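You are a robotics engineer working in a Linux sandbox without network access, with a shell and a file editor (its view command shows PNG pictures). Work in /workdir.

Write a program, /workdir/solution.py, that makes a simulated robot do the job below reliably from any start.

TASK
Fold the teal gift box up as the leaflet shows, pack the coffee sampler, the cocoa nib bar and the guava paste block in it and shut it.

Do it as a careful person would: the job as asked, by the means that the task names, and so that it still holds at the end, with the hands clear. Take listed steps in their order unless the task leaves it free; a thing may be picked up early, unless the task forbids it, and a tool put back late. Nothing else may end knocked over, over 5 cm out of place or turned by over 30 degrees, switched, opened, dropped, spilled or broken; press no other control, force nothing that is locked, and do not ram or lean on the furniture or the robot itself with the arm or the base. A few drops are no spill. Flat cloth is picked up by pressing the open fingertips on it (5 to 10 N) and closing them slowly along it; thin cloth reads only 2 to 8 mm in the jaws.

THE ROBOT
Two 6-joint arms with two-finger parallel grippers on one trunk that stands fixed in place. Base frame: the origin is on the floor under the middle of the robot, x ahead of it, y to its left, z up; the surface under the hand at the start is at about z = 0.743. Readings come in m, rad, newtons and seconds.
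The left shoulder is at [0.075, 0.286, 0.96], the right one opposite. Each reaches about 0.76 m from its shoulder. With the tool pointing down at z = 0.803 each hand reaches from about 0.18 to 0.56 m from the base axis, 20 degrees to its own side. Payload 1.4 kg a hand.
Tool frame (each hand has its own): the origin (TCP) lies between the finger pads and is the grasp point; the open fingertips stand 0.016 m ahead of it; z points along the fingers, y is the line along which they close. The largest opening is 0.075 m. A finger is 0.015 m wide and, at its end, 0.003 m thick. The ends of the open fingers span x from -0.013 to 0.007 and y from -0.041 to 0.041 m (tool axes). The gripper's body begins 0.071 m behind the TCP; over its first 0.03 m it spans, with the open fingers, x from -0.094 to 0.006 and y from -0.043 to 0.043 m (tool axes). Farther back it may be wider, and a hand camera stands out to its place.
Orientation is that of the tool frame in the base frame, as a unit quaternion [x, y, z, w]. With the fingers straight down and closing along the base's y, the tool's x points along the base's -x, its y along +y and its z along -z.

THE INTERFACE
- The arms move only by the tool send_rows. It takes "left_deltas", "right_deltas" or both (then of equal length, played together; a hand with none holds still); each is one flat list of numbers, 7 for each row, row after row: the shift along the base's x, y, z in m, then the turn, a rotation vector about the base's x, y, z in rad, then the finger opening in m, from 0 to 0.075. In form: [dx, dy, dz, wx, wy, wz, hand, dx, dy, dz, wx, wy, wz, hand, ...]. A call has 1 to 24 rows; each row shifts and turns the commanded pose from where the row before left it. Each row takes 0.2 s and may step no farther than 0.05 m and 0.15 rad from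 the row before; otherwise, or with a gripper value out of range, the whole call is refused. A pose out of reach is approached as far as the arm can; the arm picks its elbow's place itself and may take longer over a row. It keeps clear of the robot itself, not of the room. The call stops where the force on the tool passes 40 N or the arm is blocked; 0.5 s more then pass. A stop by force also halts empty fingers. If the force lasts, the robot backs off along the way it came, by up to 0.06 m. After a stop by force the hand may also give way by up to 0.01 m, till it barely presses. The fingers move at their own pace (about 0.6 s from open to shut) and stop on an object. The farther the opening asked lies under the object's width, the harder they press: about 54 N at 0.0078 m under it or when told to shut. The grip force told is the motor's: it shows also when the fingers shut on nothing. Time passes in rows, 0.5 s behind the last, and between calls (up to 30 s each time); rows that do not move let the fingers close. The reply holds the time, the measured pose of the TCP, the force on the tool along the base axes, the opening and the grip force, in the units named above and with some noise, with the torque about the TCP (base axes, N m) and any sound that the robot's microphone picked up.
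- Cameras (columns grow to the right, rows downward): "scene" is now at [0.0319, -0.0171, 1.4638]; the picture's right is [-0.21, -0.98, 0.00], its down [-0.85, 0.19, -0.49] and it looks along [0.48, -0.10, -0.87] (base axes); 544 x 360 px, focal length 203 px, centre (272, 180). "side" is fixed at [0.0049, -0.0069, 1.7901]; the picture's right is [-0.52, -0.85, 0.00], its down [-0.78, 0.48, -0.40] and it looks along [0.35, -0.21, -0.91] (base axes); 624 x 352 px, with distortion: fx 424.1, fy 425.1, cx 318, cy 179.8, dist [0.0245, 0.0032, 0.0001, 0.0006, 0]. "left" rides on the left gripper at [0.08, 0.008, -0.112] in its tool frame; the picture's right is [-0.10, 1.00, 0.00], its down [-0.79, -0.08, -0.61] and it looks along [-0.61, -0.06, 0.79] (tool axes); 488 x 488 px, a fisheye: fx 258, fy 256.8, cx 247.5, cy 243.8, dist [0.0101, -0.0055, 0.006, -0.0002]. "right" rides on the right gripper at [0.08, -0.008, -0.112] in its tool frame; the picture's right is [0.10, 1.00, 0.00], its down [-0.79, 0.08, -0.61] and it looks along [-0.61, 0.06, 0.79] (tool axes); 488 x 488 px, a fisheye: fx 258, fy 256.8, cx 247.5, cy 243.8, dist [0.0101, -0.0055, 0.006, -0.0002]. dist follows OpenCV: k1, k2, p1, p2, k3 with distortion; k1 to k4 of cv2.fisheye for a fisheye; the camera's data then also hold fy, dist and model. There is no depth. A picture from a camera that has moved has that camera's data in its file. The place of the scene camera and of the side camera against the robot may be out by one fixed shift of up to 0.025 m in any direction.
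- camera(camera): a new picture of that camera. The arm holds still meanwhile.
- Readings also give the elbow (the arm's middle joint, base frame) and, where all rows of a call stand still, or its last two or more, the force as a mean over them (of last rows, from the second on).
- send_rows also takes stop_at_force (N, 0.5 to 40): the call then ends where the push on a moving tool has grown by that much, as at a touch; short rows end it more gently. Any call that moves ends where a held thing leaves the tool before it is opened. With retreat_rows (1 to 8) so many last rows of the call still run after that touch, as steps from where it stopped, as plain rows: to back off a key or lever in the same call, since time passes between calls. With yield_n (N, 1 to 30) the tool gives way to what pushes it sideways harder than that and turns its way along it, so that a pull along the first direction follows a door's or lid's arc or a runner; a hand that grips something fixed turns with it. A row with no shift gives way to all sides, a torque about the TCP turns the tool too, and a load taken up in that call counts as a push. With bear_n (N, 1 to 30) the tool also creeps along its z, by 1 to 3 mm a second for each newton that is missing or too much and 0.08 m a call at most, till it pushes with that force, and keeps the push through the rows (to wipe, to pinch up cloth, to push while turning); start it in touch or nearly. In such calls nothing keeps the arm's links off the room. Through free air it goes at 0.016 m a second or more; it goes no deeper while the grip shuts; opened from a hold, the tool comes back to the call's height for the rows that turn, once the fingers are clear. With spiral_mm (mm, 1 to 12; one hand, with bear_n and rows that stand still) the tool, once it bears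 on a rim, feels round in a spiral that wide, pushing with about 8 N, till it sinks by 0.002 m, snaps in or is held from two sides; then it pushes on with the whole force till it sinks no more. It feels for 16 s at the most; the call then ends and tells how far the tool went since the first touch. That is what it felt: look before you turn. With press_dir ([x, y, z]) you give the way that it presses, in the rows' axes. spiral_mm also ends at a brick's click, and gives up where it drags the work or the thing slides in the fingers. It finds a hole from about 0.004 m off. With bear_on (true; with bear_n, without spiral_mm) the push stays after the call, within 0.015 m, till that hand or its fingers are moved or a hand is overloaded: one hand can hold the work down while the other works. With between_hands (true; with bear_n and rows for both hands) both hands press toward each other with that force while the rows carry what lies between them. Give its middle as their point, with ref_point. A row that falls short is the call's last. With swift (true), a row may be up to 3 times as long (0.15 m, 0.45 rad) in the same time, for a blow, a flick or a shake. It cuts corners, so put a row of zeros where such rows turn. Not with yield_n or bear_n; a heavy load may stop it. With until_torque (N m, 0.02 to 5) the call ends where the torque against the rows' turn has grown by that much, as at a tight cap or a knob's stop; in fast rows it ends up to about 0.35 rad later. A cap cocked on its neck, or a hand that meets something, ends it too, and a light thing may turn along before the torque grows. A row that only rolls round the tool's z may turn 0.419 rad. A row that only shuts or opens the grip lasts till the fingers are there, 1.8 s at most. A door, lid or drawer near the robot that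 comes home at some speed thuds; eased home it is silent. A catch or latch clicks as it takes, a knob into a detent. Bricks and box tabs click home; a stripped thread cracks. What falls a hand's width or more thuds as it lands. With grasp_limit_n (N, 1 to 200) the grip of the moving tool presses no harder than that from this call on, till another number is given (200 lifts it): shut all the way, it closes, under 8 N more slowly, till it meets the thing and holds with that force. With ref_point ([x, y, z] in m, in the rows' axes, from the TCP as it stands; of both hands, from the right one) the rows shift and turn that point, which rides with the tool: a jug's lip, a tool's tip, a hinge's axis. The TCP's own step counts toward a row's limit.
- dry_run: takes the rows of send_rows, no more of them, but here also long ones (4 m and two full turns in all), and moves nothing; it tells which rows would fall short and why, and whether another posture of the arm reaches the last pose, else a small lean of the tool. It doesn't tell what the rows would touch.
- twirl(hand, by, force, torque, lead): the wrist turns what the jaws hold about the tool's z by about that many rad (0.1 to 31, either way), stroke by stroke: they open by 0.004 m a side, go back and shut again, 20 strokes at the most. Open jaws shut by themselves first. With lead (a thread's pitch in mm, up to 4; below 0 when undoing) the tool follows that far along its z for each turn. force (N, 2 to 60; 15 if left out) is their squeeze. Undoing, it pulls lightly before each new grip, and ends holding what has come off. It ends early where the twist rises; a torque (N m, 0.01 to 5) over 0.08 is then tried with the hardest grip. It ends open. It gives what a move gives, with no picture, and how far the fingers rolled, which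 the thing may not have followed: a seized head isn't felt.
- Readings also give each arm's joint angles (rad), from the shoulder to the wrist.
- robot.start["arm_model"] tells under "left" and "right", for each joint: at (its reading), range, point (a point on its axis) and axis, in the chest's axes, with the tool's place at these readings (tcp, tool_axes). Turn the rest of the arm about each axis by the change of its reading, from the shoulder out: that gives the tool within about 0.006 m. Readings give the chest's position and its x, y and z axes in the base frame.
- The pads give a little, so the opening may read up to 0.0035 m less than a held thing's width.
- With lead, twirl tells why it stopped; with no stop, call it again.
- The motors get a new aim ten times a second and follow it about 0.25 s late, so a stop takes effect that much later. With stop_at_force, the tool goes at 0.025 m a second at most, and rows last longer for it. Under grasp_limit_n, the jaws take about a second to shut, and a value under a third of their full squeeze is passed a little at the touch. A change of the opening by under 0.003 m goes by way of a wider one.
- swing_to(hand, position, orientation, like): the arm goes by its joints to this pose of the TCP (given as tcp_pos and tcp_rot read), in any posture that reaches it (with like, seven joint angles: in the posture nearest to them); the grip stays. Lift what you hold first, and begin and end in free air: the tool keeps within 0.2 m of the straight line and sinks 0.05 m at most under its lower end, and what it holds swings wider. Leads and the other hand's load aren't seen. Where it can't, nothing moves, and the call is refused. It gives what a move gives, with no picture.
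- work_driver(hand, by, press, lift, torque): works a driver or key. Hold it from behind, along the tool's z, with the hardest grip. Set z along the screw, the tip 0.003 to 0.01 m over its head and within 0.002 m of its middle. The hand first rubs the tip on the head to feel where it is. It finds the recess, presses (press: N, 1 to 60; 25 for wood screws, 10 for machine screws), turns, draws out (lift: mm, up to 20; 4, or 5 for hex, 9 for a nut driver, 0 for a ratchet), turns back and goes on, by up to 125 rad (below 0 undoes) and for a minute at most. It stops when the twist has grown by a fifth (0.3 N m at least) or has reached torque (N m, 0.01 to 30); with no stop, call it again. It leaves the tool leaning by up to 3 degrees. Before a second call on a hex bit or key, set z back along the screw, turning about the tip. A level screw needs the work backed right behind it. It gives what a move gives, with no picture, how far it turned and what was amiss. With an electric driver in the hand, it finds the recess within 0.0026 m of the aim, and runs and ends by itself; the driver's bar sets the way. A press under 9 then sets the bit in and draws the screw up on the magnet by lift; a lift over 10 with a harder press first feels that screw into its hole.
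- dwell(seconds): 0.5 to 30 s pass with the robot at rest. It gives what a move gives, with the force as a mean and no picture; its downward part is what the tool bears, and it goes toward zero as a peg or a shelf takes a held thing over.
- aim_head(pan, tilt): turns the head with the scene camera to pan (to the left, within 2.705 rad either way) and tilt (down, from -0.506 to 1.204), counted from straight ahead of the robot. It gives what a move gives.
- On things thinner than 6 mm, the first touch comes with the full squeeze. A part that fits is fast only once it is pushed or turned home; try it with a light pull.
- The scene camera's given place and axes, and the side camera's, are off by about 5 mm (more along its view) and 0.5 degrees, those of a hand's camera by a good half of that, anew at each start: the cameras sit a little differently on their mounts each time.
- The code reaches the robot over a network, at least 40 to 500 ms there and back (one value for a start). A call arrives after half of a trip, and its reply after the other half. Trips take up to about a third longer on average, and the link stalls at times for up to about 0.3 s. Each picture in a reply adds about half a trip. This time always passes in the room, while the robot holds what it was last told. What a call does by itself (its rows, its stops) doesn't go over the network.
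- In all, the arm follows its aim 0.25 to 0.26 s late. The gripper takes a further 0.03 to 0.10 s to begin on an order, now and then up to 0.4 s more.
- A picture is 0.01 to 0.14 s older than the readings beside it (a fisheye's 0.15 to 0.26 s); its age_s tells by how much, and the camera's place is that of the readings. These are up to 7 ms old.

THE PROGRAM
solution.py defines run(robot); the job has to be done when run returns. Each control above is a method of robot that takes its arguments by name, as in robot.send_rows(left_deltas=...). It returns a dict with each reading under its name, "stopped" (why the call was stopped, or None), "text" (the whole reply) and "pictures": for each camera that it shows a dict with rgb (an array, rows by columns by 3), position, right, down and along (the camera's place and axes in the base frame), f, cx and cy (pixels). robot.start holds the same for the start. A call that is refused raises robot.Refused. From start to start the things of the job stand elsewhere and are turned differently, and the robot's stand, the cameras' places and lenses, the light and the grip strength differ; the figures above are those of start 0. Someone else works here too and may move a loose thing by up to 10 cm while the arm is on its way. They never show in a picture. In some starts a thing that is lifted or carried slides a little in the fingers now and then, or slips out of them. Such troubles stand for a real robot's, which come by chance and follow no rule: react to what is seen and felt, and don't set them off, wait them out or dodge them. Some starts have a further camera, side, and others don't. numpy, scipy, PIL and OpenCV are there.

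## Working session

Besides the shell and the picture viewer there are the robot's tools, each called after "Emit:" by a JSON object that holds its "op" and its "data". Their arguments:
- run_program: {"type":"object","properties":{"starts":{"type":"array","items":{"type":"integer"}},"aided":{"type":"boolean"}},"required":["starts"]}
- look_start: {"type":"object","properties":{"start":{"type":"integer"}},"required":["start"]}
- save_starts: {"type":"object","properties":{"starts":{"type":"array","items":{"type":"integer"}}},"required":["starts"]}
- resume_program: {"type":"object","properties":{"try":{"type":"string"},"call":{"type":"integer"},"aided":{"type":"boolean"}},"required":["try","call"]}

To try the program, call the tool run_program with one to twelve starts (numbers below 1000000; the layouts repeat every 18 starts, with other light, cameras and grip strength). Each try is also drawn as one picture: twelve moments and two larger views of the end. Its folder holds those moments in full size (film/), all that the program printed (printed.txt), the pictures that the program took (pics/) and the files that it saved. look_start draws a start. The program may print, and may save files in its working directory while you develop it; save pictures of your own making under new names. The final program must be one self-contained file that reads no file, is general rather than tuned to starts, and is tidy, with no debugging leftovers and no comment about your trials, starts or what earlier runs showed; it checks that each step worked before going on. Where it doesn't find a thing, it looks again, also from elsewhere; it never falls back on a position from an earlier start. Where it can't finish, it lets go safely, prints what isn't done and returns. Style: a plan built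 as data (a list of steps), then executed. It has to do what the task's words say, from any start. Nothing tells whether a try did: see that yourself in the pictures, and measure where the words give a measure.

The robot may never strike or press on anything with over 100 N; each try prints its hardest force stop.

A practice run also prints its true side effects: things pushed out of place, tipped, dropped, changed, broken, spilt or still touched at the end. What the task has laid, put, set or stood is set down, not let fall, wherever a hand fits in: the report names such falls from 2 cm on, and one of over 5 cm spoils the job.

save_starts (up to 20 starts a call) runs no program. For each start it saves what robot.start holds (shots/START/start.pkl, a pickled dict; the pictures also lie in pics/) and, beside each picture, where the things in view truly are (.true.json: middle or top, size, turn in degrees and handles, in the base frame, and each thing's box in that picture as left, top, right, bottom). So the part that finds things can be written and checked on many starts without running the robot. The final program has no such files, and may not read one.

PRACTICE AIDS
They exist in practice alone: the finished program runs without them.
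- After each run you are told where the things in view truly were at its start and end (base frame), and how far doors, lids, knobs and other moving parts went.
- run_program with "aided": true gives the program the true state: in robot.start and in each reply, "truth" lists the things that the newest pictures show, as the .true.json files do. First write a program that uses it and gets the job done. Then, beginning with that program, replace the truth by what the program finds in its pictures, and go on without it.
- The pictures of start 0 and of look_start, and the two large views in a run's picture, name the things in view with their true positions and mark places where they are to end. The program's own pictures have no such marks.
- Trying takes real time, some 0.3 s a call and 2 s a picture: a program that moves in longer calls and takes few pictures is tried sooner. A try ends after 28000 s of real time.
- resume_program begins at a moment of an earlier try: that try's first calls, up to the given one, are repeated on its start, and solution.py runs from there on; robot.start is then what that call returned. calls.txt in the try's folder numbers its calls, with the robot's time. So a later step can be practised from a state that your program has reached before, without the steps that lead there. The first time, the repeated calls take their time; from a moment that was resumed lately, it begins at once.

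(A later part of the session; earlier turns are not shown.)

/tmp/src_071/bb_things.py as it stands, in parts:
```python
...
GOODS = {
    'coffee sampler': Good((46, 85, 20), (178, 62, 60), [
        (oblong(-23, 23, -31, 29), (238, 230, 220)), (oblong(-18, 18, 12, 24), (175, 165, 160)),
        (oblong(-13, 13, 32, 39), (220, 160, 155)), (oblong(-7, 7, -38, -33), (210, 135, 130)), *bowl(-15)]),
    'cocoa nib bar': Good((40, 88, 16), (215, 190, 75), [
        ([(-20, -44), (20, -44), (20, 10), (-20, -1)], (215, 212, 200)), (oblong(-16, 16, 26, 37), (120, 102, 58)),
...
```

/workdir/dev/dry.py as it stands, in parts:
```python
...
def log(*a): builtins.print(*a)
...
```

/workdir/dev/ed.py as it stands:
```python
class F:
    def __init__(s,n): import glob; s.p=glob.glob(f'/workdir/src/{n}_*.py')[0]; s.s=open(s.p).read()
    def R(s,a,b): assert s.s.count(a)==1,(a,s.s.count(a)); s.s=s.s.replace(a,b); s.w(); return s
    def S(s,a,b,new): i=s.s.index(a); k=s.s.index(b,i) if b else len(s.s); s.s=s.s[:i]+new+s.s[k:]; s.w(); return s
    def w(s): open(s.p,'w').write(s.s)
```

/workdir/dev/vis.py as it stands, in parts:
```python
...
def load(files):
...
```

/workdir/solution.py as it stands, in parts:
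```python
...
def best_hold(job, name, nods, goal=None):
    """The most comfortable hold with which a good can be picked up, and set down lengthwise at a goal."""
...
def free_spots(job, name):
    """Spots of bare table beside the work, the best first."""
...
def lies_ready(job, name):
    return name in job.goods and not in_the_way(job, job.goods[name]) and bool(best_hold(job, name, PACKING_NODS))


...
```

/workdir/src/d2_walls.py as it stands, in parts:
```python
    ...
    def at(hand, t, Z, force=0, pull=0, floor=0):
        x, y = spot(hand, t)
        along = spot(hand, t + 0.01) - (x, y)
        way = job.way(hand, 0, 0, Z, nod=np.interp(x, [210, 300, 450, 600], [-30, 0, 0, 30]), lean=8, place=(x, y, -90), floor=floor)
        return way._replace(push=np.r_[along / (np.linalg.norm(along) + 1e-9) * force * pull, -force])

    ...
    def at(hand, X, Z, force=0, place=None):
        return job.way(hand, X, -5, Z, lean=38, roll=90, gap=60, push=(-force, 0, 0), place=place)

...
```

```bash
cd /workdir/dev; R=../runs/071_start38
python3 dry.py $R/state_18a.pkl "
for x in (400,432):
  j.sight.place[:]=berth(x)
  for h in HANDS:
    j.sight.expect({h+' top':0,h+' inner':25}); roll_over(j,h); j.hover([h]); roll_over(j,h); j.hover([h])
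MINW=0.008
press_home(j,'right')" | grep -v '^ *$' | cut -c1-170; python3 dry.py ../runs/071_start36/state_26a.pkl "j.sight.place[:]=berth(378); shut(j)" | cut -c1-170
```

```text
  raised left [91. -8. 92.] margin 0.69 stand 69
  spread left [115.  -4.  54.] margin 0.77 stand 77
  half left [113. -24.  30.] margin 0.67 stand 67
  rolled left [108. -19.  18.] margin 0.64 stand 64
  spread left [90. -9. 58.] margin 0.61 stand 61
  half left [113. -24.  30.] margin 0.67 stand 67
  rolled left [108. -19.  18.] margin 0.64 stand 64
  raised right [91. -8. 93.] margin 0.69 stand 69
  spread right [115.  -4.  54.] margin 0.77 stand 77
  half right [112. -22.  31.] margin 0.67 stand 67
  rolled right [108. -18.  18.] margin 0.64 stand 64
  spread right [89. -9. 60.] margin 0.61 stand 61
  half right [112. -22.  31.] margin 0.67 stand 67
  rolled right [108. -18.  18.] margin 0.64 stand 64
  raised left [91. -9. 93.] margin 0.95 stand 101
  spread left [114.  -4.  54.] margin 0.93 stand 109
  half left [112. -25.  28.] margin 0.95 stand 99
  rolled left [108. -19.  18.] margin 0.96 stand 96
  spread left [89. -8. 63.] margin 0.93 stand 93
  half left [112. -25.  28.] margin 0.95 stand 99
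  rolled left [108. -19.  18.] margin 0.96 stand 96
  raised right [91. -9. 93.] margin 1.01 stand 101
  spread right [114.  -4.  53.] margin 1.0 stand 109
  half right [112. -23.  29.] margin 0.99 stand 99
  rolled right [108. -18.  18.] margin 0.96 stand 96
  spread right [88. -8. 64.] margin 0.93 stand 93
  half right [112. -23.  29.] margin 0.99 stand 99
  rolled right [108. -18.  18.] margin 0.96 stand 96
  68 squeezed [95. 29. 29.] g8.0 gf0.0 F[-2.  1. -1.] t=None i=None heard=0
  69 palm10 [115.  -7. -28.] g8.0 gf0.0 F[-2.  1. -1.] t=None i=None heard=0
  70 palm18 [132. -35. -52.] g8.0 gf0.0 F[-2.  1. -1.] t=None i=None heard=0
  71 palm21 [138. -46. -60.] g8.0 gf0.0 F[-2.  1. -1.] t=None i=None heard=0
  72 palm24 [144. -57. -67.] g8.0 gf0.0 F[-2.  1. -1.] t=None i=None heard=0
  73 palm25 [147. -60. -70.] g8.0 gf0.0 F[-2.  1. -1.] t=None i=None heard=0
  74 open [151. -68. -74.] g26.0 gf0.0 F[-2.  1. -1.] t=None i=None heard=0
  75 eased [98. 22. 14.] g26.0 gf0.0 F[-2.  1. -1.] t=None i=None heard=0
  77 squeezed [95. 29. 29.] g8.0 gf0.0 F[-2.  1. -1.] t=None i=None heard=0
  78 palm10 [115.  -7. -28.] g8.0 gf0.0 F[-2.  1. -1.] t=None i=None heard=0
  79 palm18 [132. -35. -52.] g8.0 gf0.0 F[-2.  1. -1.] t=None i=None heard=0
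  80 palm21 [138. -46. -60.] g8.0 gf0.0 F[-2.  1. -1.] t=None i=None heard=0
  81 palm24 [144. -57. -67.] g8.0 gf0.0 F[-2.  1. -1.] t=None i=None heard=0
  82 palm25 [147. -60. -70.] g8.0 gf0.0 F[-2.  1. -1.] t=None i=None heard=0
  83 open [151. -68. -74.] g26.0 gf0.0 F[-2.  1. -1.] t=None i=None heard=0
  84 eased [98. 22. 14.] g26.0 gf0.0 F[-2.  1. -1.] t=None i=None heard=0
  86 squeezed [95. 29. 29.] g8.0 gf0.0 F[-2.  1. -1.] t=None i=None heard=0
  87 palm10 [115.  -7. -28.] g8.0 gf0.0 F[-2.  1. -1.] t=None i=None heard=0
  88 palm18 [132. -35. -52.] g8.0 gf0.0 F[-2.  1. -1.] t=None i=None heard=0
  89 palm21 [138. -46. -60.] g8.0 gf0.0 F[-2.  1. -1.] t=None i=None heard=0
  90 palm24 [144. -57. -67.] g8.0 gf0.0 F[-2.  1. -1.] t=None i=None heard=0
  91 palm25 [147. -60. -70.] g8.0 gf0.0 F[-2.  1. -1.] t=None i=None heard=0
  92 open [151. -68. -74.] g26.0 gf0.0 F[-2.  1. -1.] t=None i=None heard=0
  93 eased [98. 22. 14.] g26.0 gf0.0 F[-2.  1. -1.] t=None i=None heard=0
took 211.49999999999864 s 93 calls
  nipped right [  2.  44. 149.] margin 0.21 stand 256
  lid15 [ 6. -3. -2.] right [ -3.   8. 160.] margin 0.65 stand 223
  lid30 [7. 4. 4.] right [  4. -15. 139.] margin 0.99 stand 179
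  lid45 [6. 5. 6.] right [  5. -31. 115.] margin 0.84 stand 118
  lid58 [ 6.  6. 13.] right [  6. -41.  86.] margin 0.59 stand 69
  lid68 [ 3.  4. 16.] right [  4. -42.  66.] margin 0.34 stand 34
  lid73 [ 1.  1. 14.] right [  1. -41.  59.] margin 0.32 stand 32
  low [16. 17. 24.] right [ -1. -38.  70.] margin 0.32 stand 32
  landed left [ 65. -44.  71.] margin 0.84 stand 124
  loose left [ 68. -48.  64.] margin 0.83 stand 123
  gone left [ 68. -48.  64.] margin 0.83 stand 123
  pressed left [ 76. -57.  39.] margin 0.97 stand 120
took 52.50000000000091 s 26 calls
```

```bash
cd /workdir/dev; python3 - <<'E'
from ed import F
w=F('d2')
w.R("at(70, 73, 27, 25, 44, 2, 4), at(67, 60, 20, 25, 39, 1, 5)","at(70, 73, 27, 25, 44, 2, 3), at(67, 60, 20, 25, 39, 1, 3.5)")
w.R("at(68, 45, 10, 25, 35, 0, 5)","at(68, 45, 10, 25, 35, 0, 3.5)")
E
cat > /tmp/lay.py <<'E'
import json,glob,time
def table_map(view,x,y): return np.ones_like(x,bool),None
j.table_views=[None]
LEAF=[655,690,690,640,680,665,755,610,760,725,615,605,665,800,630,710,830,735]
for s in [int(a) for a in sys.argv[3:]]:
    T={}
    for f in glob.glob(f'/workdir/shots/{s}/pics/*.true.json'):
        d=json.load(open(f)); d=d if isinstance(d,list) else d.get('things') or d.get('truth') or list(d.values())[0]
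        for t in d: T[t['name']]=t
    P=lambda n: np.array([*np.array(T[n].get('centre',T[n].get('middle'))[:2])*1e3,T[n]['yaw']])
    j.sight.place[:]=P('teal gift box'); j.leaflet=LEAF[s]; j.goods={n:P(n) for n in GOODS}; out=[]; t1=time.time()
    for n in GOODS:
        for k in range(4):
            if lies_ready(j,n): break
            for spot in free_spots(j,n):
                hold=best_hold(j,n,range(-30,51,10),spot)
                if hold: break
            if not hold: out.append((n[:3],'NONE')); break
            j.goods[n]=np.array([*spot,-90-hold.twist]); out.append((n[:3],tuple(map(int,spot)),hold.nod,hold.lean))
        else: out.append((n[:3],'FAIL'))
    log(s,out,round(time.time()-t1))
E
(python3 dry.py ../runs/071_start38/state_1a.pkl "$(cat /tmp/lay.py)" 0 1 2 3 4 5 6 7 8 > /tmp/l1.txt 2>&1 &  python3 dry.py ../runs/071_start38/state_1a.pkl "$(cat /tmp/lay.py)" 9 10 11 12 13 14 15 16 17 > /tmp/l2.txt 2>&1; wait); cat /tmp/l1.txt /tmp/l2.txt
```

```text
Traceback (most recent call last):
  File "/workdir/dev/dry.py", line 7, in <module>
    st=pickle.load(open(sys.argv[1],'rb'))
                   ~~~~^^^^^^^^^^^^^^^^^^
FileNotFoundError: [Errno 2] No such file or directory: '../runs/071_start38/state_1a.pkl'
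Traceback (most recent call last):
  File "/workdir/dev/dry.py", line 7, in <module>
    st=pickle.load(open(sys.argv[1],'rb'))
                   ~~~~^^^^^^^^^^^^^^^^^^
FileNotFoundError: [Errno 2] No such file or directory: '../runs/071_start38/state_1a.pkl'
```

```bash
cd /workdir/dev; ls ../runs/071_start38/state_* | head -50; cat /tmp/lay.py; cat mk.sh; cat sm.sh; wc -l ../src/*.py
```

```text
../runs/071_start38/state_0a.pkl
../runs/071_start38/state_10a.pkl
../runs/071_start38/state_11a.pkl
../runs/071_start38/state_12a.pkl
../runs/071_start38/state_13a.pkl
../runs/071_start38/state_14a.pkl
../runs/071_start38/state_15a.pkl
../runs/071_start38/state_16a.pkl
../runs/071_start38/state_17a.pkl
../runs/071_start38/state_18a.pkl
../runs/071_start38/state_18b.pkl
../runs/071_start38/state_18c.pkl
../runs/071_start38/state_2a.pkl
../runs/071_start38/state_3a.pkl
../runs/071_start38/state_4a.pkl
../runs/071_start38/state_5a.pkl
../runs/071_start38/state_6a.pkl
../runs/071_start38/state_7a.pkl
../runs/071_start38/state_7b.pkl
../runs/071_start38/state_7c.pkl
../runs/071_start38/state_8a.pkl
../runs/071_start38/state_8b.pkl
../runs/071_start38/state_8c.pkl
../runs/071_start38/state_8d.pkl
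../runs/071_start38/state_8e.pkl
../runs/071_start38/state_9a.pkl
../runs/071_start38/state_9b.pkl
../runs/071_start38/state_9c.pkl
import json,glob,time
def table_map(view,x,y): return np.ones_like(x,bool),None
j.table_views=[None]
LEAF=[655,690,690,640,680,665,755,610,760,725,615,605,665,800,630,710,830,735]
for s in [int(a) for a in sys.argv[3:]]:
    T={}
    for f in glob.glob(f'/workdir/shots/{s}/pics/*.true.json'):
        d=json.load(open(f)); d=d if isinstance(d,list) else d.get('things') or d.get('truth') or list(d.values())[0]
        for t in d: T[t['name']]=t
    P=lambda n: np.array([*np.array(T[n].get('centre',T[n].get('middle'))[:2])*1e3,T[n]['yaw']])
    j.sight.place[:]=P('teal gift box'); j.leaflet=LEAF[s]; j.goods={n:P(n) for n in GOODS}; out=[]; t1=time.time()
    for n in GOODS:
        for k in range(4):
            if lies_ready(j,n): break
            for spot in free_spots(j,n):
                hold=best_hold(j,n,range(-30,51,10),spot)
                if hold: break
            if not hold: out.append((n[:3],'NONE')); break
            j.goods[n]=np.array([*spot,-90-hold.twist]); out.append((n[:3],tuple(map(int,spot)),hold.nod,hold.lean))
        else: out.append((n[:3],'FAIL'))
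    log(s,out,round(time.time()-t1))
#!/bin/bash
# mk.sh LAST [RUNDIR-prefix STATE]...   (extra code in $X)
cd /workdir/dev; cat $(LC_ALL=C ls ../src/*.py) dbg.py $X > ../solution.py; echo "LAST = $1" >> ../solution.py; shift
[ -n "$2" ] && python3 - "$@" <<'P'
import base64,zlib,glob,pickle,sys,os
a=sys.argv[1:]; S={}
for r,s in zip(a[::2],a[1::2]):
    f=glob.glob(f'/workdir/runs/{r}*/state_{s}.pkl')[0]; b=open(f,'rb').read(); d=pickle.loads(b); print(os.path.basename(os.path.dirname(f)),'call',d['n'])
    S[d['reply']['time']]=base64.b64encode(zlib.compress(b))
open('../solution.py','a').write('\nSTATE=%r\n'%S)
P
python3 -m py_compile ../solution.py
#!/bin/bash
# summary
for d in /workdir/runs/$1*; do echo "#### $(basename $d) $(grep '^== ' $d/log.txt | awk '{print $2}' | tr '\n' ' ')"; grep -E '^(TROUBLE|EXC|FINISHED|end t|let_go)' $d/log.txt | cut -c1-${W:-170}; done
  332 ../src/a_core.py
  295 ../src/b_see.py
   88 ../src/bb_things.py
  173 ../src/c_job.py
  199 ../src/d1_goods.py
  415 ../src/d2_walls.py
  181 ../src/d3_lid.py
  122 ../src/e_plan.py
 1805 total
```

```bash
cd /workdir/src; cat a_core.py c_job.py
```

```text
import re
from collections import namedtuple
from contextlib import contextmanager, suppress
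from functools import partial
from itertools import product

import cv2
import numpy as np
from scipy.spatial.transform import Rotation

# Lengths are in mm and the angles of poses and creases in degrees, except inside the arm model.
HANDS = ('left', 'right')
SIDE = {'left': -1, 'right': 1}
OTHER = {'left': 'right', 'right': 'left'}
TABLE = 743.0


class Trouble(Exception):
    """A step did not work out."""


class Blocked(Trouble):
    """A move was stopped by the force on a hand."""


# ---------------------------------------------------------------- rotations

def turn(w):
    return cv2.Rodrigues(np.asarray(w, float))[0]


def turn_of(R):
    return Rotation.from_matrix(R).as_rotvec()


def rot_x(deg):
    return turn([np.radians(deg), 0, 0])


def rot_y(deg):
    return turn([0, np.radians(deg), 0])


def rot_z(deg):
    return turn([0, 0, np.radians(deg)])


def wrap(deg):
    return (deg + 180) % 360 - 180


def sin(deg):
    return np.sin(np.radians(deg))


def cos(deg):
    return np.cos(np.radians(deg))


def ramp(x, xs, **lists):
    return {key: np.interp(x, xs, ys) for key, ys in lists.items()}


# ---------------------------------------------------------------- the arms

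DOWN = np.diag([-1.0, 1, -1])
FLANGE = np.array([[0, 0, 1.0], [0, 1, 0], [-1, 0, 0]])
UPPER_ARM, FOREARM, WRIST = 264.0, np.array([245.0, 0, 60]), 74.1
TCP = np.array([44, 0, 166.3])
LIMITS = np.array([[-2.58, 3.02], [-1.535, 2.059], [0.035, 3.054],
                   [-1.535, 1.535], [0.035, 3.106], [-2.059, 2.059]])
STIFFNESS = np.array([80, 80, 80, 10, 10, 10]) * 1e3      # N mm / rad
STICTION = np.array([4, 12, 9, 7, 7, 4]) * 1e-3           # rad


def arm_foot(hand):
    return np.array([60, -300 * SIDE[hand], 960.0])


def forward(hand, q):
    """The tool's place and axes, and a point and the axis of each joint."""
    s, foot = SIDE[hand], arm_foot(hand)
    R1 = turn([0, 0, s * q[0]])
    shoulder = foot + 20 * R1[:, 0]
    R2 = R1 @ turn([0, q[1], 0])
    elbow = shoulder + UPPER_ARM * R2[:, 2]
    R3 = R2 @ turn([0, q[2] - np.pi / 2, 0])
    bend = elbow + R3 @ FOREARM
    R4 = R3 @ turn([0, q[3], 0])
    wrist = bend + WRIST * R4[:, 0]
    R5 = R4 @ turn([0, 0, -s * (q[4] - np.pi / 2)])
    R = R5 @ turn([s * q[5], 0, 0]) @ FLANGE
    points = np.array([foot, shoulder, elbow, bend, wrist, wrist])
    axes = np.array([[0, 0, s], R1[:, 1], R1[:, 1], R1[:, 1], -s * R4[:, 2], s * R5[:, 0]])
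    return wrist + R @ TCP, R, points, axes


def inverse(hand, p, R):
    """Joint angles for a tool pose, and how far they are from the nearest limit."""
    s = SIDE[hand]
    wrist = p - R @ TCP - arm_foot(hand)
    bearing = np.arctan2(wrist[1], wrist[0])
    R1 = turn([0, 0, bearing])
    z = R1.T @ R[:, 2]
    swing = np.arcsin(np.clip(z[1], -1, 1))
    pitch = np.arctan2(-z[2], z[0])
    pitch += 2 * np.pi * (pitch < -1.5)
    u = np.hypot(wrist[0], wrist[1]) - 20 - WRIST * np.cos(pitch)
    v = wrist[2] + WRIST * np.sin(pitch)
    fore = np.linalg.norm(FOREARM)
    c = (u * u + v * v - UPPER_ARM ** 2 - fore ** 2) / (2 * UPPER_ARM * fore)
    e = np.arccos(np.clip(c, -1, 1))
    q2 = np.arctan2(u, v) - np.arctan2(fore * np.sin(e), UPPER_ARM + fore * np.cos(e))
    q3 = e + np.arctan2(FOREARM[2], FOREARM[0])
    rest = (R1 @ turn([0, pitch, 0]) @ turn([0, 0, swing])).T @ R @ FLANGE.T
    q = np.array([s * bearing, q2, q3, pitch - q2 - q3 + np.pi / 2, np.pi / 2 - s * swing,
                  s * np.arctan2(rest[2, 1], rest[1, 1])])
    return q, min((q - LIMITS[:, 0]).min(), (LIMITS[:, 1] - q).min(), 3 * (1 - c))


def weight_torques(hand, q):
    """Rough torques (N m) of the arm's own weight about its joints."""
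    p, R, points, axes = forward(hand, q)
    lumps = [((points[1] + points[2]) / 2, 1.0, 1), (points[2], 0.4, 1), ((points[2] + points[3]) / 2, 0.7, 2),
             (points[3], 0.4, 2), (points[4], 0.4, 3), (p - R @ [30, 0, 110], 0.7, 5)]
    return sum((np.cross(at - points, [0, 0, -9.81e-3 * kg]) * axes).sum(1) * (np.arange(6) <= last)
               for at, kg, last in lumps)


# The parts of an arm's error vector, with their usual values and spreads.
ZEROS, SAG, FOOT_SHIFT, FOOT_TILT, EYE_SHIFT, EYE_TILT = (slice(a, b) for a, b in (
    (0, 6), (6, 9), (9, 12), (12, 15), (15, 18), (18, 21)))
SCALE = 21
ARM_USUAL = np.r_[[0] * 6, [0.0015] * 3, [0] * 3, 0, -0.01, 0, [0] * 6, -0.007]
ARM_SPREAD = np.r_[[0.012] * 3, 0.035, 0.035, 0.06, [0.001] * 3, [6] * 3, [0.008] * 3, [2.5] * 3, [0.005] * 3, 0.004]


def joint_errors(errors, torques):
    return errors[ZEROS] + np.r_[0, errors[SAG] * torques[1:4], 0, 0]


def true_pose(hand, q, errors, torques):
    p, R = forward(hand, q + joint_errors(errors, torques))[:2]
    tilt, foot = turn(errors[FOOT_TILT]), arm_foot(hand)
    return tilt @ (p - foot) * (1 + errors[SCALE]) + foot + errors[FOOT_SHIFT], tilt @ R


def joints_for(hand, p, R, errors):
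    """The joint readings at which the tool truly has this pose, and their margin to the limits."""
    tilt, foot = turn(errors[FOOT_TILT]), arm_foot(hand)
    q, margin = inverse(hand, tilt.T @ (p - foot - errors[FOOT_SHIFT]) / (1 + errors[SCALE]) + foot, tilt.T @ R)
    q = q - joint_errors(errors, weight_torques(hand, q))
    return q, min(margin + 0.05, (q - LIMITS[:, 0]).min(), (LIMITS[:, 1] - q).min())


# A waypoint: the TCP's place and axes, the opening, the force to exert and its point in tool axes.
Way = namedtuple('Way', 'p R grip push point', defaults=(np.zeros(3), np.zeros(3)))


def fingertip(opening, finger):
    """A fingertip in tool axes; finger is +1 or -1 along the tool's y, or 0 for the middle."""
    return np.array([-2.5, finger * opening / 2, 16])


PALM = np.array([0, 0, -71.0])

# The corners of a hand's camera, body and wrist, in tool axes.
HAND_CORNERS = np.array([(x, s * y, z) for x, y, z in ((106, 25, -100), (106, 25, -140), (-94, 43, -60), (-94, 43, -100),
                                                       (6, 43, -70), (-84, 40, -180), (-4, 40, -180)) for s in (1, -1)])


def room_to_stand(way):
    """How far the hand stays in front of the robot's own stand."""
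    x, _, z = (way.p + HAND_CORNERS @ way.R.T).T
    return (x - np.interp(z, [930, 1000], [160, 140])).min()


class Arms:
    """Moves the hands through waypoints, allowing for the arms' errors, stiction and softness."""

    def __init__(self, robot):
        self.robot = robot
        self.reply = dict(robot.start)
        self.errors = {h: ARM_USUAL for h in HANDS}
        self.sent = {h: self.reading(h) for h in HANDS}     # the poses that the robot was last told
        self.adrift = set()                                 # the hands for which a stop has left that in doubt
        self.joints, self.slack, self.way = {}, {}, {}
        self.trim = {h: np.zeros(3) for h in HANDS}
        self.heard = 0
        for h in HANDS:
            self.restart(h, min(self.opening(h), 75))

    def reading(self, hand):
        return (np.array(self.reply[hand + '_tcp_pos']) * 1e3,
                Rotation.from_quat(self.reply[hand + '_tcp_rot']).as_matrix())

    def opening(self, hand):
        return self.reply[hand + '_grip_width'] * 1e3

    def pose(self, hand):
        q = inverse(hand, *self.reading(hand))[0]
        return true_pose(hand, q, self.errors[hand], weight_torques(hand, q))

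    def restart(self, hand, grip):
        """Makes the hand's next move begin where the hand is."""
        self.joints[hand] = inverse(hand, *self.reading(hand))[0]
        self.slack[hand] = np.zeros(6)
        self.way[hand] = Way(*self.pose(hand), grip)

    def margin(self, hand, *ways):
        """How far the joints stay from their limits at these waypoints, and the hand from the stand (rad or dm)."""
        return min(min(joints_for(hand, way.p, way.R, self.errors[hand])[1], room_to_stand(way) / 100) for way in ways)

    def reaches(self, hand, *ways):
        """Whether the robot itself finds these waypoints within reach."""
        poses = [self.sent[hand]] + [forward(hand, joints_for(hand, way.p, way.R, self.errors[hand])[0])[:2] for way in ways]
        rows = [float(x) for (p, R), (p_next, R_next) in zip(poses, poses[1:])
                for x in (*(p_next - p) / 1e3, *turn_of(R_next @ R.T), 0.075)]
        return 'fall short' not in self.robot.dry_run(**{hand + '_deltas': rows})['text']

    def eased(self, hand, way):
        """A waypoint, with the hand tilted a little about its fingertip if that brings it within reach."""
        for _ in range(6):
            if self.margin(hand, way) > 0.03:
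                break
            tilts = [turn(0.035 * sign * axis) @ way.R for axis in np.eye(3) for sign in (1, -1)]
            way = max((way._replace(R=R, p=way.p + (way.R - R) @ way.point) for R in tilts), key=partial(self.margin, hand))
        return way

    def rows(self, hand, ways):
        (p, R), rows = self.sent[hand], []
        for way in ways:
            self.trim[hand] *= np.exp(-np.linalg.norm(way.p - self.way[hand].p) / 150)
            self.way[hand] = way
            q = joints_for(hand, way.p + self.trim[hand], way.R, self.errors[hand])[0]
            self.slack[hand] = np.clip(self.slack[hand] + 10 * (q - self.joints[hand]), -STICTION, STICTION)
            self.joints[hand] = q
            tcp, axes_now, points, axes = forward(hand, q)
            give = np.cross(axes, tcp + axes_now @ way.point - points) @ way.push / STIFFNESS
            aim = np.clip(q + self.slack[hand] + give, LIMITS[:, 0] + 0.01, LIMITS[:, 1] - 0.01)
            p_next, R_next = forward(hand, aim)[:2]
            shift, spin = p_next - p, turn_of(R_next @ R.T)
            share = min(1, 49 / (np.linalg.norm(shift) + 1e-9), 0.149 / (np.linalg.norm(spin) + 1e-9))
            rows += [*(shift * share / 1e3), *(spin * share), np.clip(way.grip, 0, 75) / 1e3]
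            p, R = p + shift * share, turn(spin * share) @ R
        self.sent[hand] = (p, R)
        return [float(x) for x in rows]

    def move(self, paths, step=30, carrying=False, **options):
        """Plays {hand: waypoints}, the hands' n-th waypoints together."""
        dense = {h: [self.way[h]] for h in paths}
        for i in range(max(map(len, paths.values()))):
            ends = {h: (dense[h][-1], self.eased(h, path[min(i, len(path) - 1)])) for h, path in paths.items()}
            n = 1 + int(max(max(np.linalg.norm(b.p - a.p) / step, np.linalg.norm(turn_of(b.R @ a.R.T)) / min(0.11, step / 150),
                                np.linalg.norm(b.push - a.push) / 8) for a, b in ends.values()))
            for h, (a, b) in ends.items():
                spin = turn_of(b.R @ a.R.T)
                dense[h] += [Way(a.p + (b.p - a.p) * t, turn(spin * t) @ a.R, b.grip,
                                 a.push + (b.push - a.push) * t, a.point + (b.point - a.point) * t)
                             for t in np.arange(1, n + 1) / n]
        for h in paths:
            note_margin(self, h, dense[h][1:])  #D
            if self.margin(h, *dense[h][1:]) < min(self.margin(h, dense[h][0]), 0) - 0.03:
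                raise Trouble(f'the {h} hand cannot reach')
        dense = {h: ways[1:] for h, ways in dense.items()}
        while dense[h]:
            self.reply = self.robot.send_rows(**{h + '_deltas': self.rows(h, dense[h][:24]) for h in dense}, **options)
            self.heard += self.reply['text'].count('click')
            stop, done = self.reply['stopped'], 24
            short = [h for h in dense if h + ' hand out of reach' in self.reply['text']]
            if stop or short:
                dense = {**{h: [self.way[h]] * len(dense[[*dense][0]]) for h in HANDS}, **dense}
                for h in HANDS if stop else short:
                    self.sent[h] = self.reading(h)
                    self.adrift.add(h)
                    self.restart(h, self.way[h].grip)
                if stop and (carrying or 'left the tool' not in stop):
                    raise (Blocked if 'force' in stop else Trouble)(stop)
                if stop:
                    done = int(re.search(r'stopped in row (\d+)', self.reply['text'])[1])
                elif any(np.linalg.norm(self.miss(h, dense[h][:24][-1])) > 25 for h in short):
                    raise Trouble(f'the {short[0]} hand fell short')
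            dense = {h: ways[done:] for h, ways in dense.items()}

    def swing(self, goals, **options):
        """Takes {hand: waypoint} through free air, turning each joint evenly."""
        paths = {}
        for h, goal in goals.items():
            first, last = (joints_for(h, way.p, way.R, self.errors[h])[0] for way in (self.way[h], self.eased(h, goal)))
            paths[h] = [Way(*true_pose(h, q, self.errors[h], weight_torques(h, q)), goal.grip)
                        for q in np.linspace(first, last, 5)[1:-1]] + [goal]
        self.move(paths, step=45, **options)
        for h in self.adrift & set(goals):
            self.pin_down(h)

    def pin_down(self, hand):
        """Tells the robot outright where a hand in free air is meant to be."""
        p, R = self.sent[hand]
        try:
            self.reply = self.robot.swing_to(hand=hand, position=(p / 1e3).tolist(), like=list(self.reply[hand + '_joint angles']),
                                             orientation=Rotation.from_matrix(R).as_quat().tolist())
        except self.robot.Refused as refusal:
            log('  pin refused', refusal)  #D
            return
        if not self.reply['stopped']:
            self.adrift.remove(hand)

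    def miss(self, hand, way):
        """From where a waypoint's fingertip is to where it should be."""
        p, R = self.pose(hand)
        return way.p + way.R @ way.point - p - R @ way.point

    def correct(self, *hands, most=15):
        """Adds what the hands now miss their waypoints by to their later aims."""
        for h in hands:
            self.trim[h] = np.clip(self.trim[h] + self.miss(h, self.way[h]), -most, most)

    def forget(self):
        for h in HANDS:
            self.trim[h] = np.zeros(3)

    def settle(self, *hands, within=1.5, most=15):
        """Aims further until the hands have got to their last waypoints."""
        for _ in range(3):
            if max(np.linalg.norm(self.miss(h, self.way[h])) for h in hands) < within:
                break
            self.correct(*hands, most=most)
            self.move({h: [self.way[h]] for h in hands})

    def wait(self, seconds):
        self.reply = self.robot.dwell(seconds=seconds)
        self.heard += self.reply['text'].count('click')


# ---------------------------------------------------------------- the job

def berth(x):
    """The place straight ahead at which the box faces the robot."""
    return np.array([x, 0, -90.0])


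def offset(place, goal):
    return np.r_[goal[:2] - place[:2], wrap(goal[2] - place[2])]


def drawn_back(way, mm):
    return way._replace(p=way.p - way.R[:, 2] * mm, push=np.zeros(3))


class Job:
    """What is known about the things on the table, and moves in the box's terms."""

    def __init__(self, robot):
        self.robot = robot
        self.arms = Arms(robot)
        self.sight = Sight(self.arms)
        self.goods = {}             # where each good was last seen: x, y and turn
        self.table_views = []
        self.leaflet = None         # how far ahead it stands
        self.measured = False
        self.clicked = set()        # the sides whose tabs are home
        self.packed = set()

    def way(self, hand, X, Y, Z, lean=0, roll=0, nod=0, yaw=0, gap=0, finger=0, push=(0, 0, 0), grip=None,
            place=None, floor=0):
        """A waypoint for a fingertip in the box's frame, with X counted towards the hand's own side.

        At roll 0 the fingers close along X, at roll 90 along Y; finger +1 is the outer or the far one.
        With lean the wrist goes to the hand's own side, with nod away from the lid.
        """
        s = SIDE[hand]
        origin, B = frame(self.sight.place if place is None else place)
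        R = B @ rot_z(s * yaw) @ rot_x(nod) @ rot_y(s * lean) @ rot_z(90 + s * roll) @ DOWN
        point = fingertip(gap, -s * finger)
        p = origin + B @ [s * X, Y, Z] - R @ point
        lowest = p[2] + R[2] @ fingertip(0, 0) - np.abs(R[2, :2]) @ [6.5, gap / 2 + 2]
        p[2] += max(TABLE + floor - lowest, 0)
        return Way(p, R, gap if grip is None else grip, B @ np.multiply(push, [s, 1, 1]), point)

    def behind(self, hand, panel, spot, folds, force=0, off=4.5, **how):
        """A waypoint for a fingertip on the outer face of a panel, at a spot of the flat blank, pushing it."""
        mirror = np.array([SIDE[hand], 1, 1])
        R, t = folded({**self.sight.folds, **folds})[panel]
        return self.way(hand, *(mirror * (R @ (mirror * [*spot, -off]) + t)), push=mirror * R[:, 2] * force, **how)

    def tip(self, hand, finger=0):
        """Where a fingertip is, in the terms of way()."""
        s = SIDE[hand]
        (origin, B), (p, R) = frame(self.sight.place), self.arms.pose(hand)
        return B.T @ (p + R @ fingertip(self.arms.opening(hand), -s * finger) - origin) * [s, 1, 1]

    def go(self, hand, *ways, **options):
        self.arms.move({hand: ways}, **options)

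    def both(self, at, *specs, **options):
        """Both hands through the waypoints at(hand, *spec)."""
        self.arms.move({h: [at(h, *spec) for spec in specs] for h in HANDS}, **options)

    def hover(self, hands, X=270, Y=-30, Z=180, **how):
        """Swings open hands to a pose in the air beside the box."""
        x, y, _ = self.sight.place
        place = (np.clip(x, 330, 430), np.clip(y, -50, 50), -90)
        self.arms.swing({h: self.way(h, X, Y, Z, **{'gap': 75, 'place': place, 'roll': 20, **how}) for h in hands})

    def let_go(self):
        """Opens the hands where they are and takes them back, up and out of the work, each as far as it can go."""
        arms = self.arms
        arms.forget()
        for h in HANDS:
            arms.restart(h, min(arms.opening(h) + 28, 75))
        for leg, h in product(('open', 'back', 'up', 'out', 'rest'), HANDS):
            way = arms.way[h]
            low = way.p[2] < TABLE + 190
            shift = {'back': low * (np.array([0, 0, 20]) - 60 * way.R[:, 2]), 'up': [0, 0, max(TABLE + 170 - way.p[2], 0)],
                     'out': [0, -SIDE[h] * np.clip(250 + SIDE[h] * (way.p[1] - self.sight.place[1]), 0, 200), 0]}.get(leg, 0)
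            goals = [way._replace(p=way.p + shift + [ahead, 0, 0]) for ahead in (0, 25, -25, 50, -50, 90, -90)]
            try:
                if leg == 'open':
                    self.go(h, *[way] * 4, grasp_limit_n=200)
                elif leg == 'rest':
                    self.hover([h], 300, -20, 170)
                else:
                    self.go(h, max(goals, key=lambda goal: min(arms.margin(h, goal), 0.1)), step=20)
            except (Trouble, self.robot.Refused) as trouble:
                print(f'  trouble while letting go: {trouble}')

    def look(self, before, loose, spread):
        """Finds the box's shape anew, from what it is thought to be and from what it was before."""
        sight = self.sight
        if not self.measured:
            self.hover(HANDS, 300, -20, 170)
            self.find_blank()
            return
        self.hover(HANDS, 165, -10, 170, lean=25, roll=80)
        views = [sight.take(h) for h in HANDS]
        fast = {f'{h} {part}': 90 for h in self.clicked for part in ('outer', 'top', 'inner', 'front ear', 'back ear')}
        sight.expect(fast)
        self.hover(HANDS, 300, -20, 170)
        views.append(sight.take('scene'))
        for wider in (False, True):
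            sight.doubt(30, 12, {name: 25 if wider or name in loose else spread for name in FOLDS if name not in fast})
            starts = [sight.shape.copy(), np.r_[before[:3], [fast.get(name, a) for name, a in zip(FOLDS, before[3:])]]]
            if wider:
                starts += [starts[0] + np.r_[80 * cos(a), 80 * sin(a), np.zeros(17)] for a in range(0, 360, 90)]
            fits = sight.fit(views, sight.search(views, starts), (5, 4, 3, 3))
            compare(self)  #D
            if fits:
                return
        raise Trouble('the box is not to be made out')

    def glance(self, hand):
        """Finds the box's place anew while the other hand is at work on it."""
        sight = self.sight
        views = [sight.take(hand), sight.take('scene')]
        sight.doubt(25, 6, {'lid': 3})
        fits = sight.fit(views, sight.search(views, [sight.shape.copy()]), (5, 4, 3, 3))
        compare(self)  #D
        return fits

    def find_blank(self):
        """Finds the flat blank anywhere on the table."""
        for pan in (0, 0.5, -0.5):
            self.robot.aim_head(pan=pan, tilt=1.05)
            view = self.sight.take('scene')
            match, self.sight.place[:] = search_blank(view)
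            self.sight.doubt(25, 4, {})
            if match > 0.4 and self.sight.fit([view], self.sight.shape, (8, 8, 7, 7, 4, 3), learn=True):
                log('match', round(match, 2)); compare(self)  #D
                return view
        raise Trouble('the blank is not in sight')

    def calibrate(self, poses, place):
        """Learns the arms' errors from pictures of the flat blank, taken in various postures."""
        for at, how in poses:
            self.arms.move({h: [self.way(h, *at, gap=75, place=place, **how)] for h in HANDS}, step=45)
            for h in HANDS:
                ok = self.sight.fit([self.sight.take(h)], self.sight.shape, (35, 25, 15, 8, 5, 3, 3), learn=True)
                log('  cal', h, ok, self.sight.note)  #D

    def spot(self, view, name, around, reach, in_box=False):
        """Notes a good's place if the view shows it there, and tells whether it does."""
        score, place = find_good(view, name, around, reach, in_box)
        log('  spot', name[:5], round(score, 2), place.round(), true_good(self, name))  #D
        if score > 0.8:
            self.goods[name] = place
        return score > 0.8

    def survey(self, names):
        """Looks over the table from one pose after another, till these goods have been seen clearly."""
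        best = dict.fromkeys(names, (0.8, None))
        self.table_views = []
        for X, Y, Z, roll in ((330, 30, 220, 80), (230, 0, 220, 80), (450, 30, 220, 80), (330, -60, 200, 0), (330, 120, 180, 20)):
            self.hover(HANDS, X, Y, Z, roll=roll, nod=8, place=berth(370))
            views = [self.sight.take(camera) for camera in (*HANDS, 'scene')]
            self.table_views += views
            for name, view in product(names, views):
                match = find_good(view, name, (420, view.at[1] * 0.8), 650 if view is views[2] else 380)
                best[name] = max(best[name], match, key=lambda match: match[0])
            log('survey', [(n[:5], round(s, 2), p is not None and p.round(), true_good(self, n)) for n, (s, p) in best.items()])  #D
            if len(self.table_views) > 3 and all(score > 0.86 for score, _ in best.values()):
                break
        for name, (_, place) in best.items():
            self.goods.pop(name, None)
            if place is not None:
                self.goods[name] = place
```

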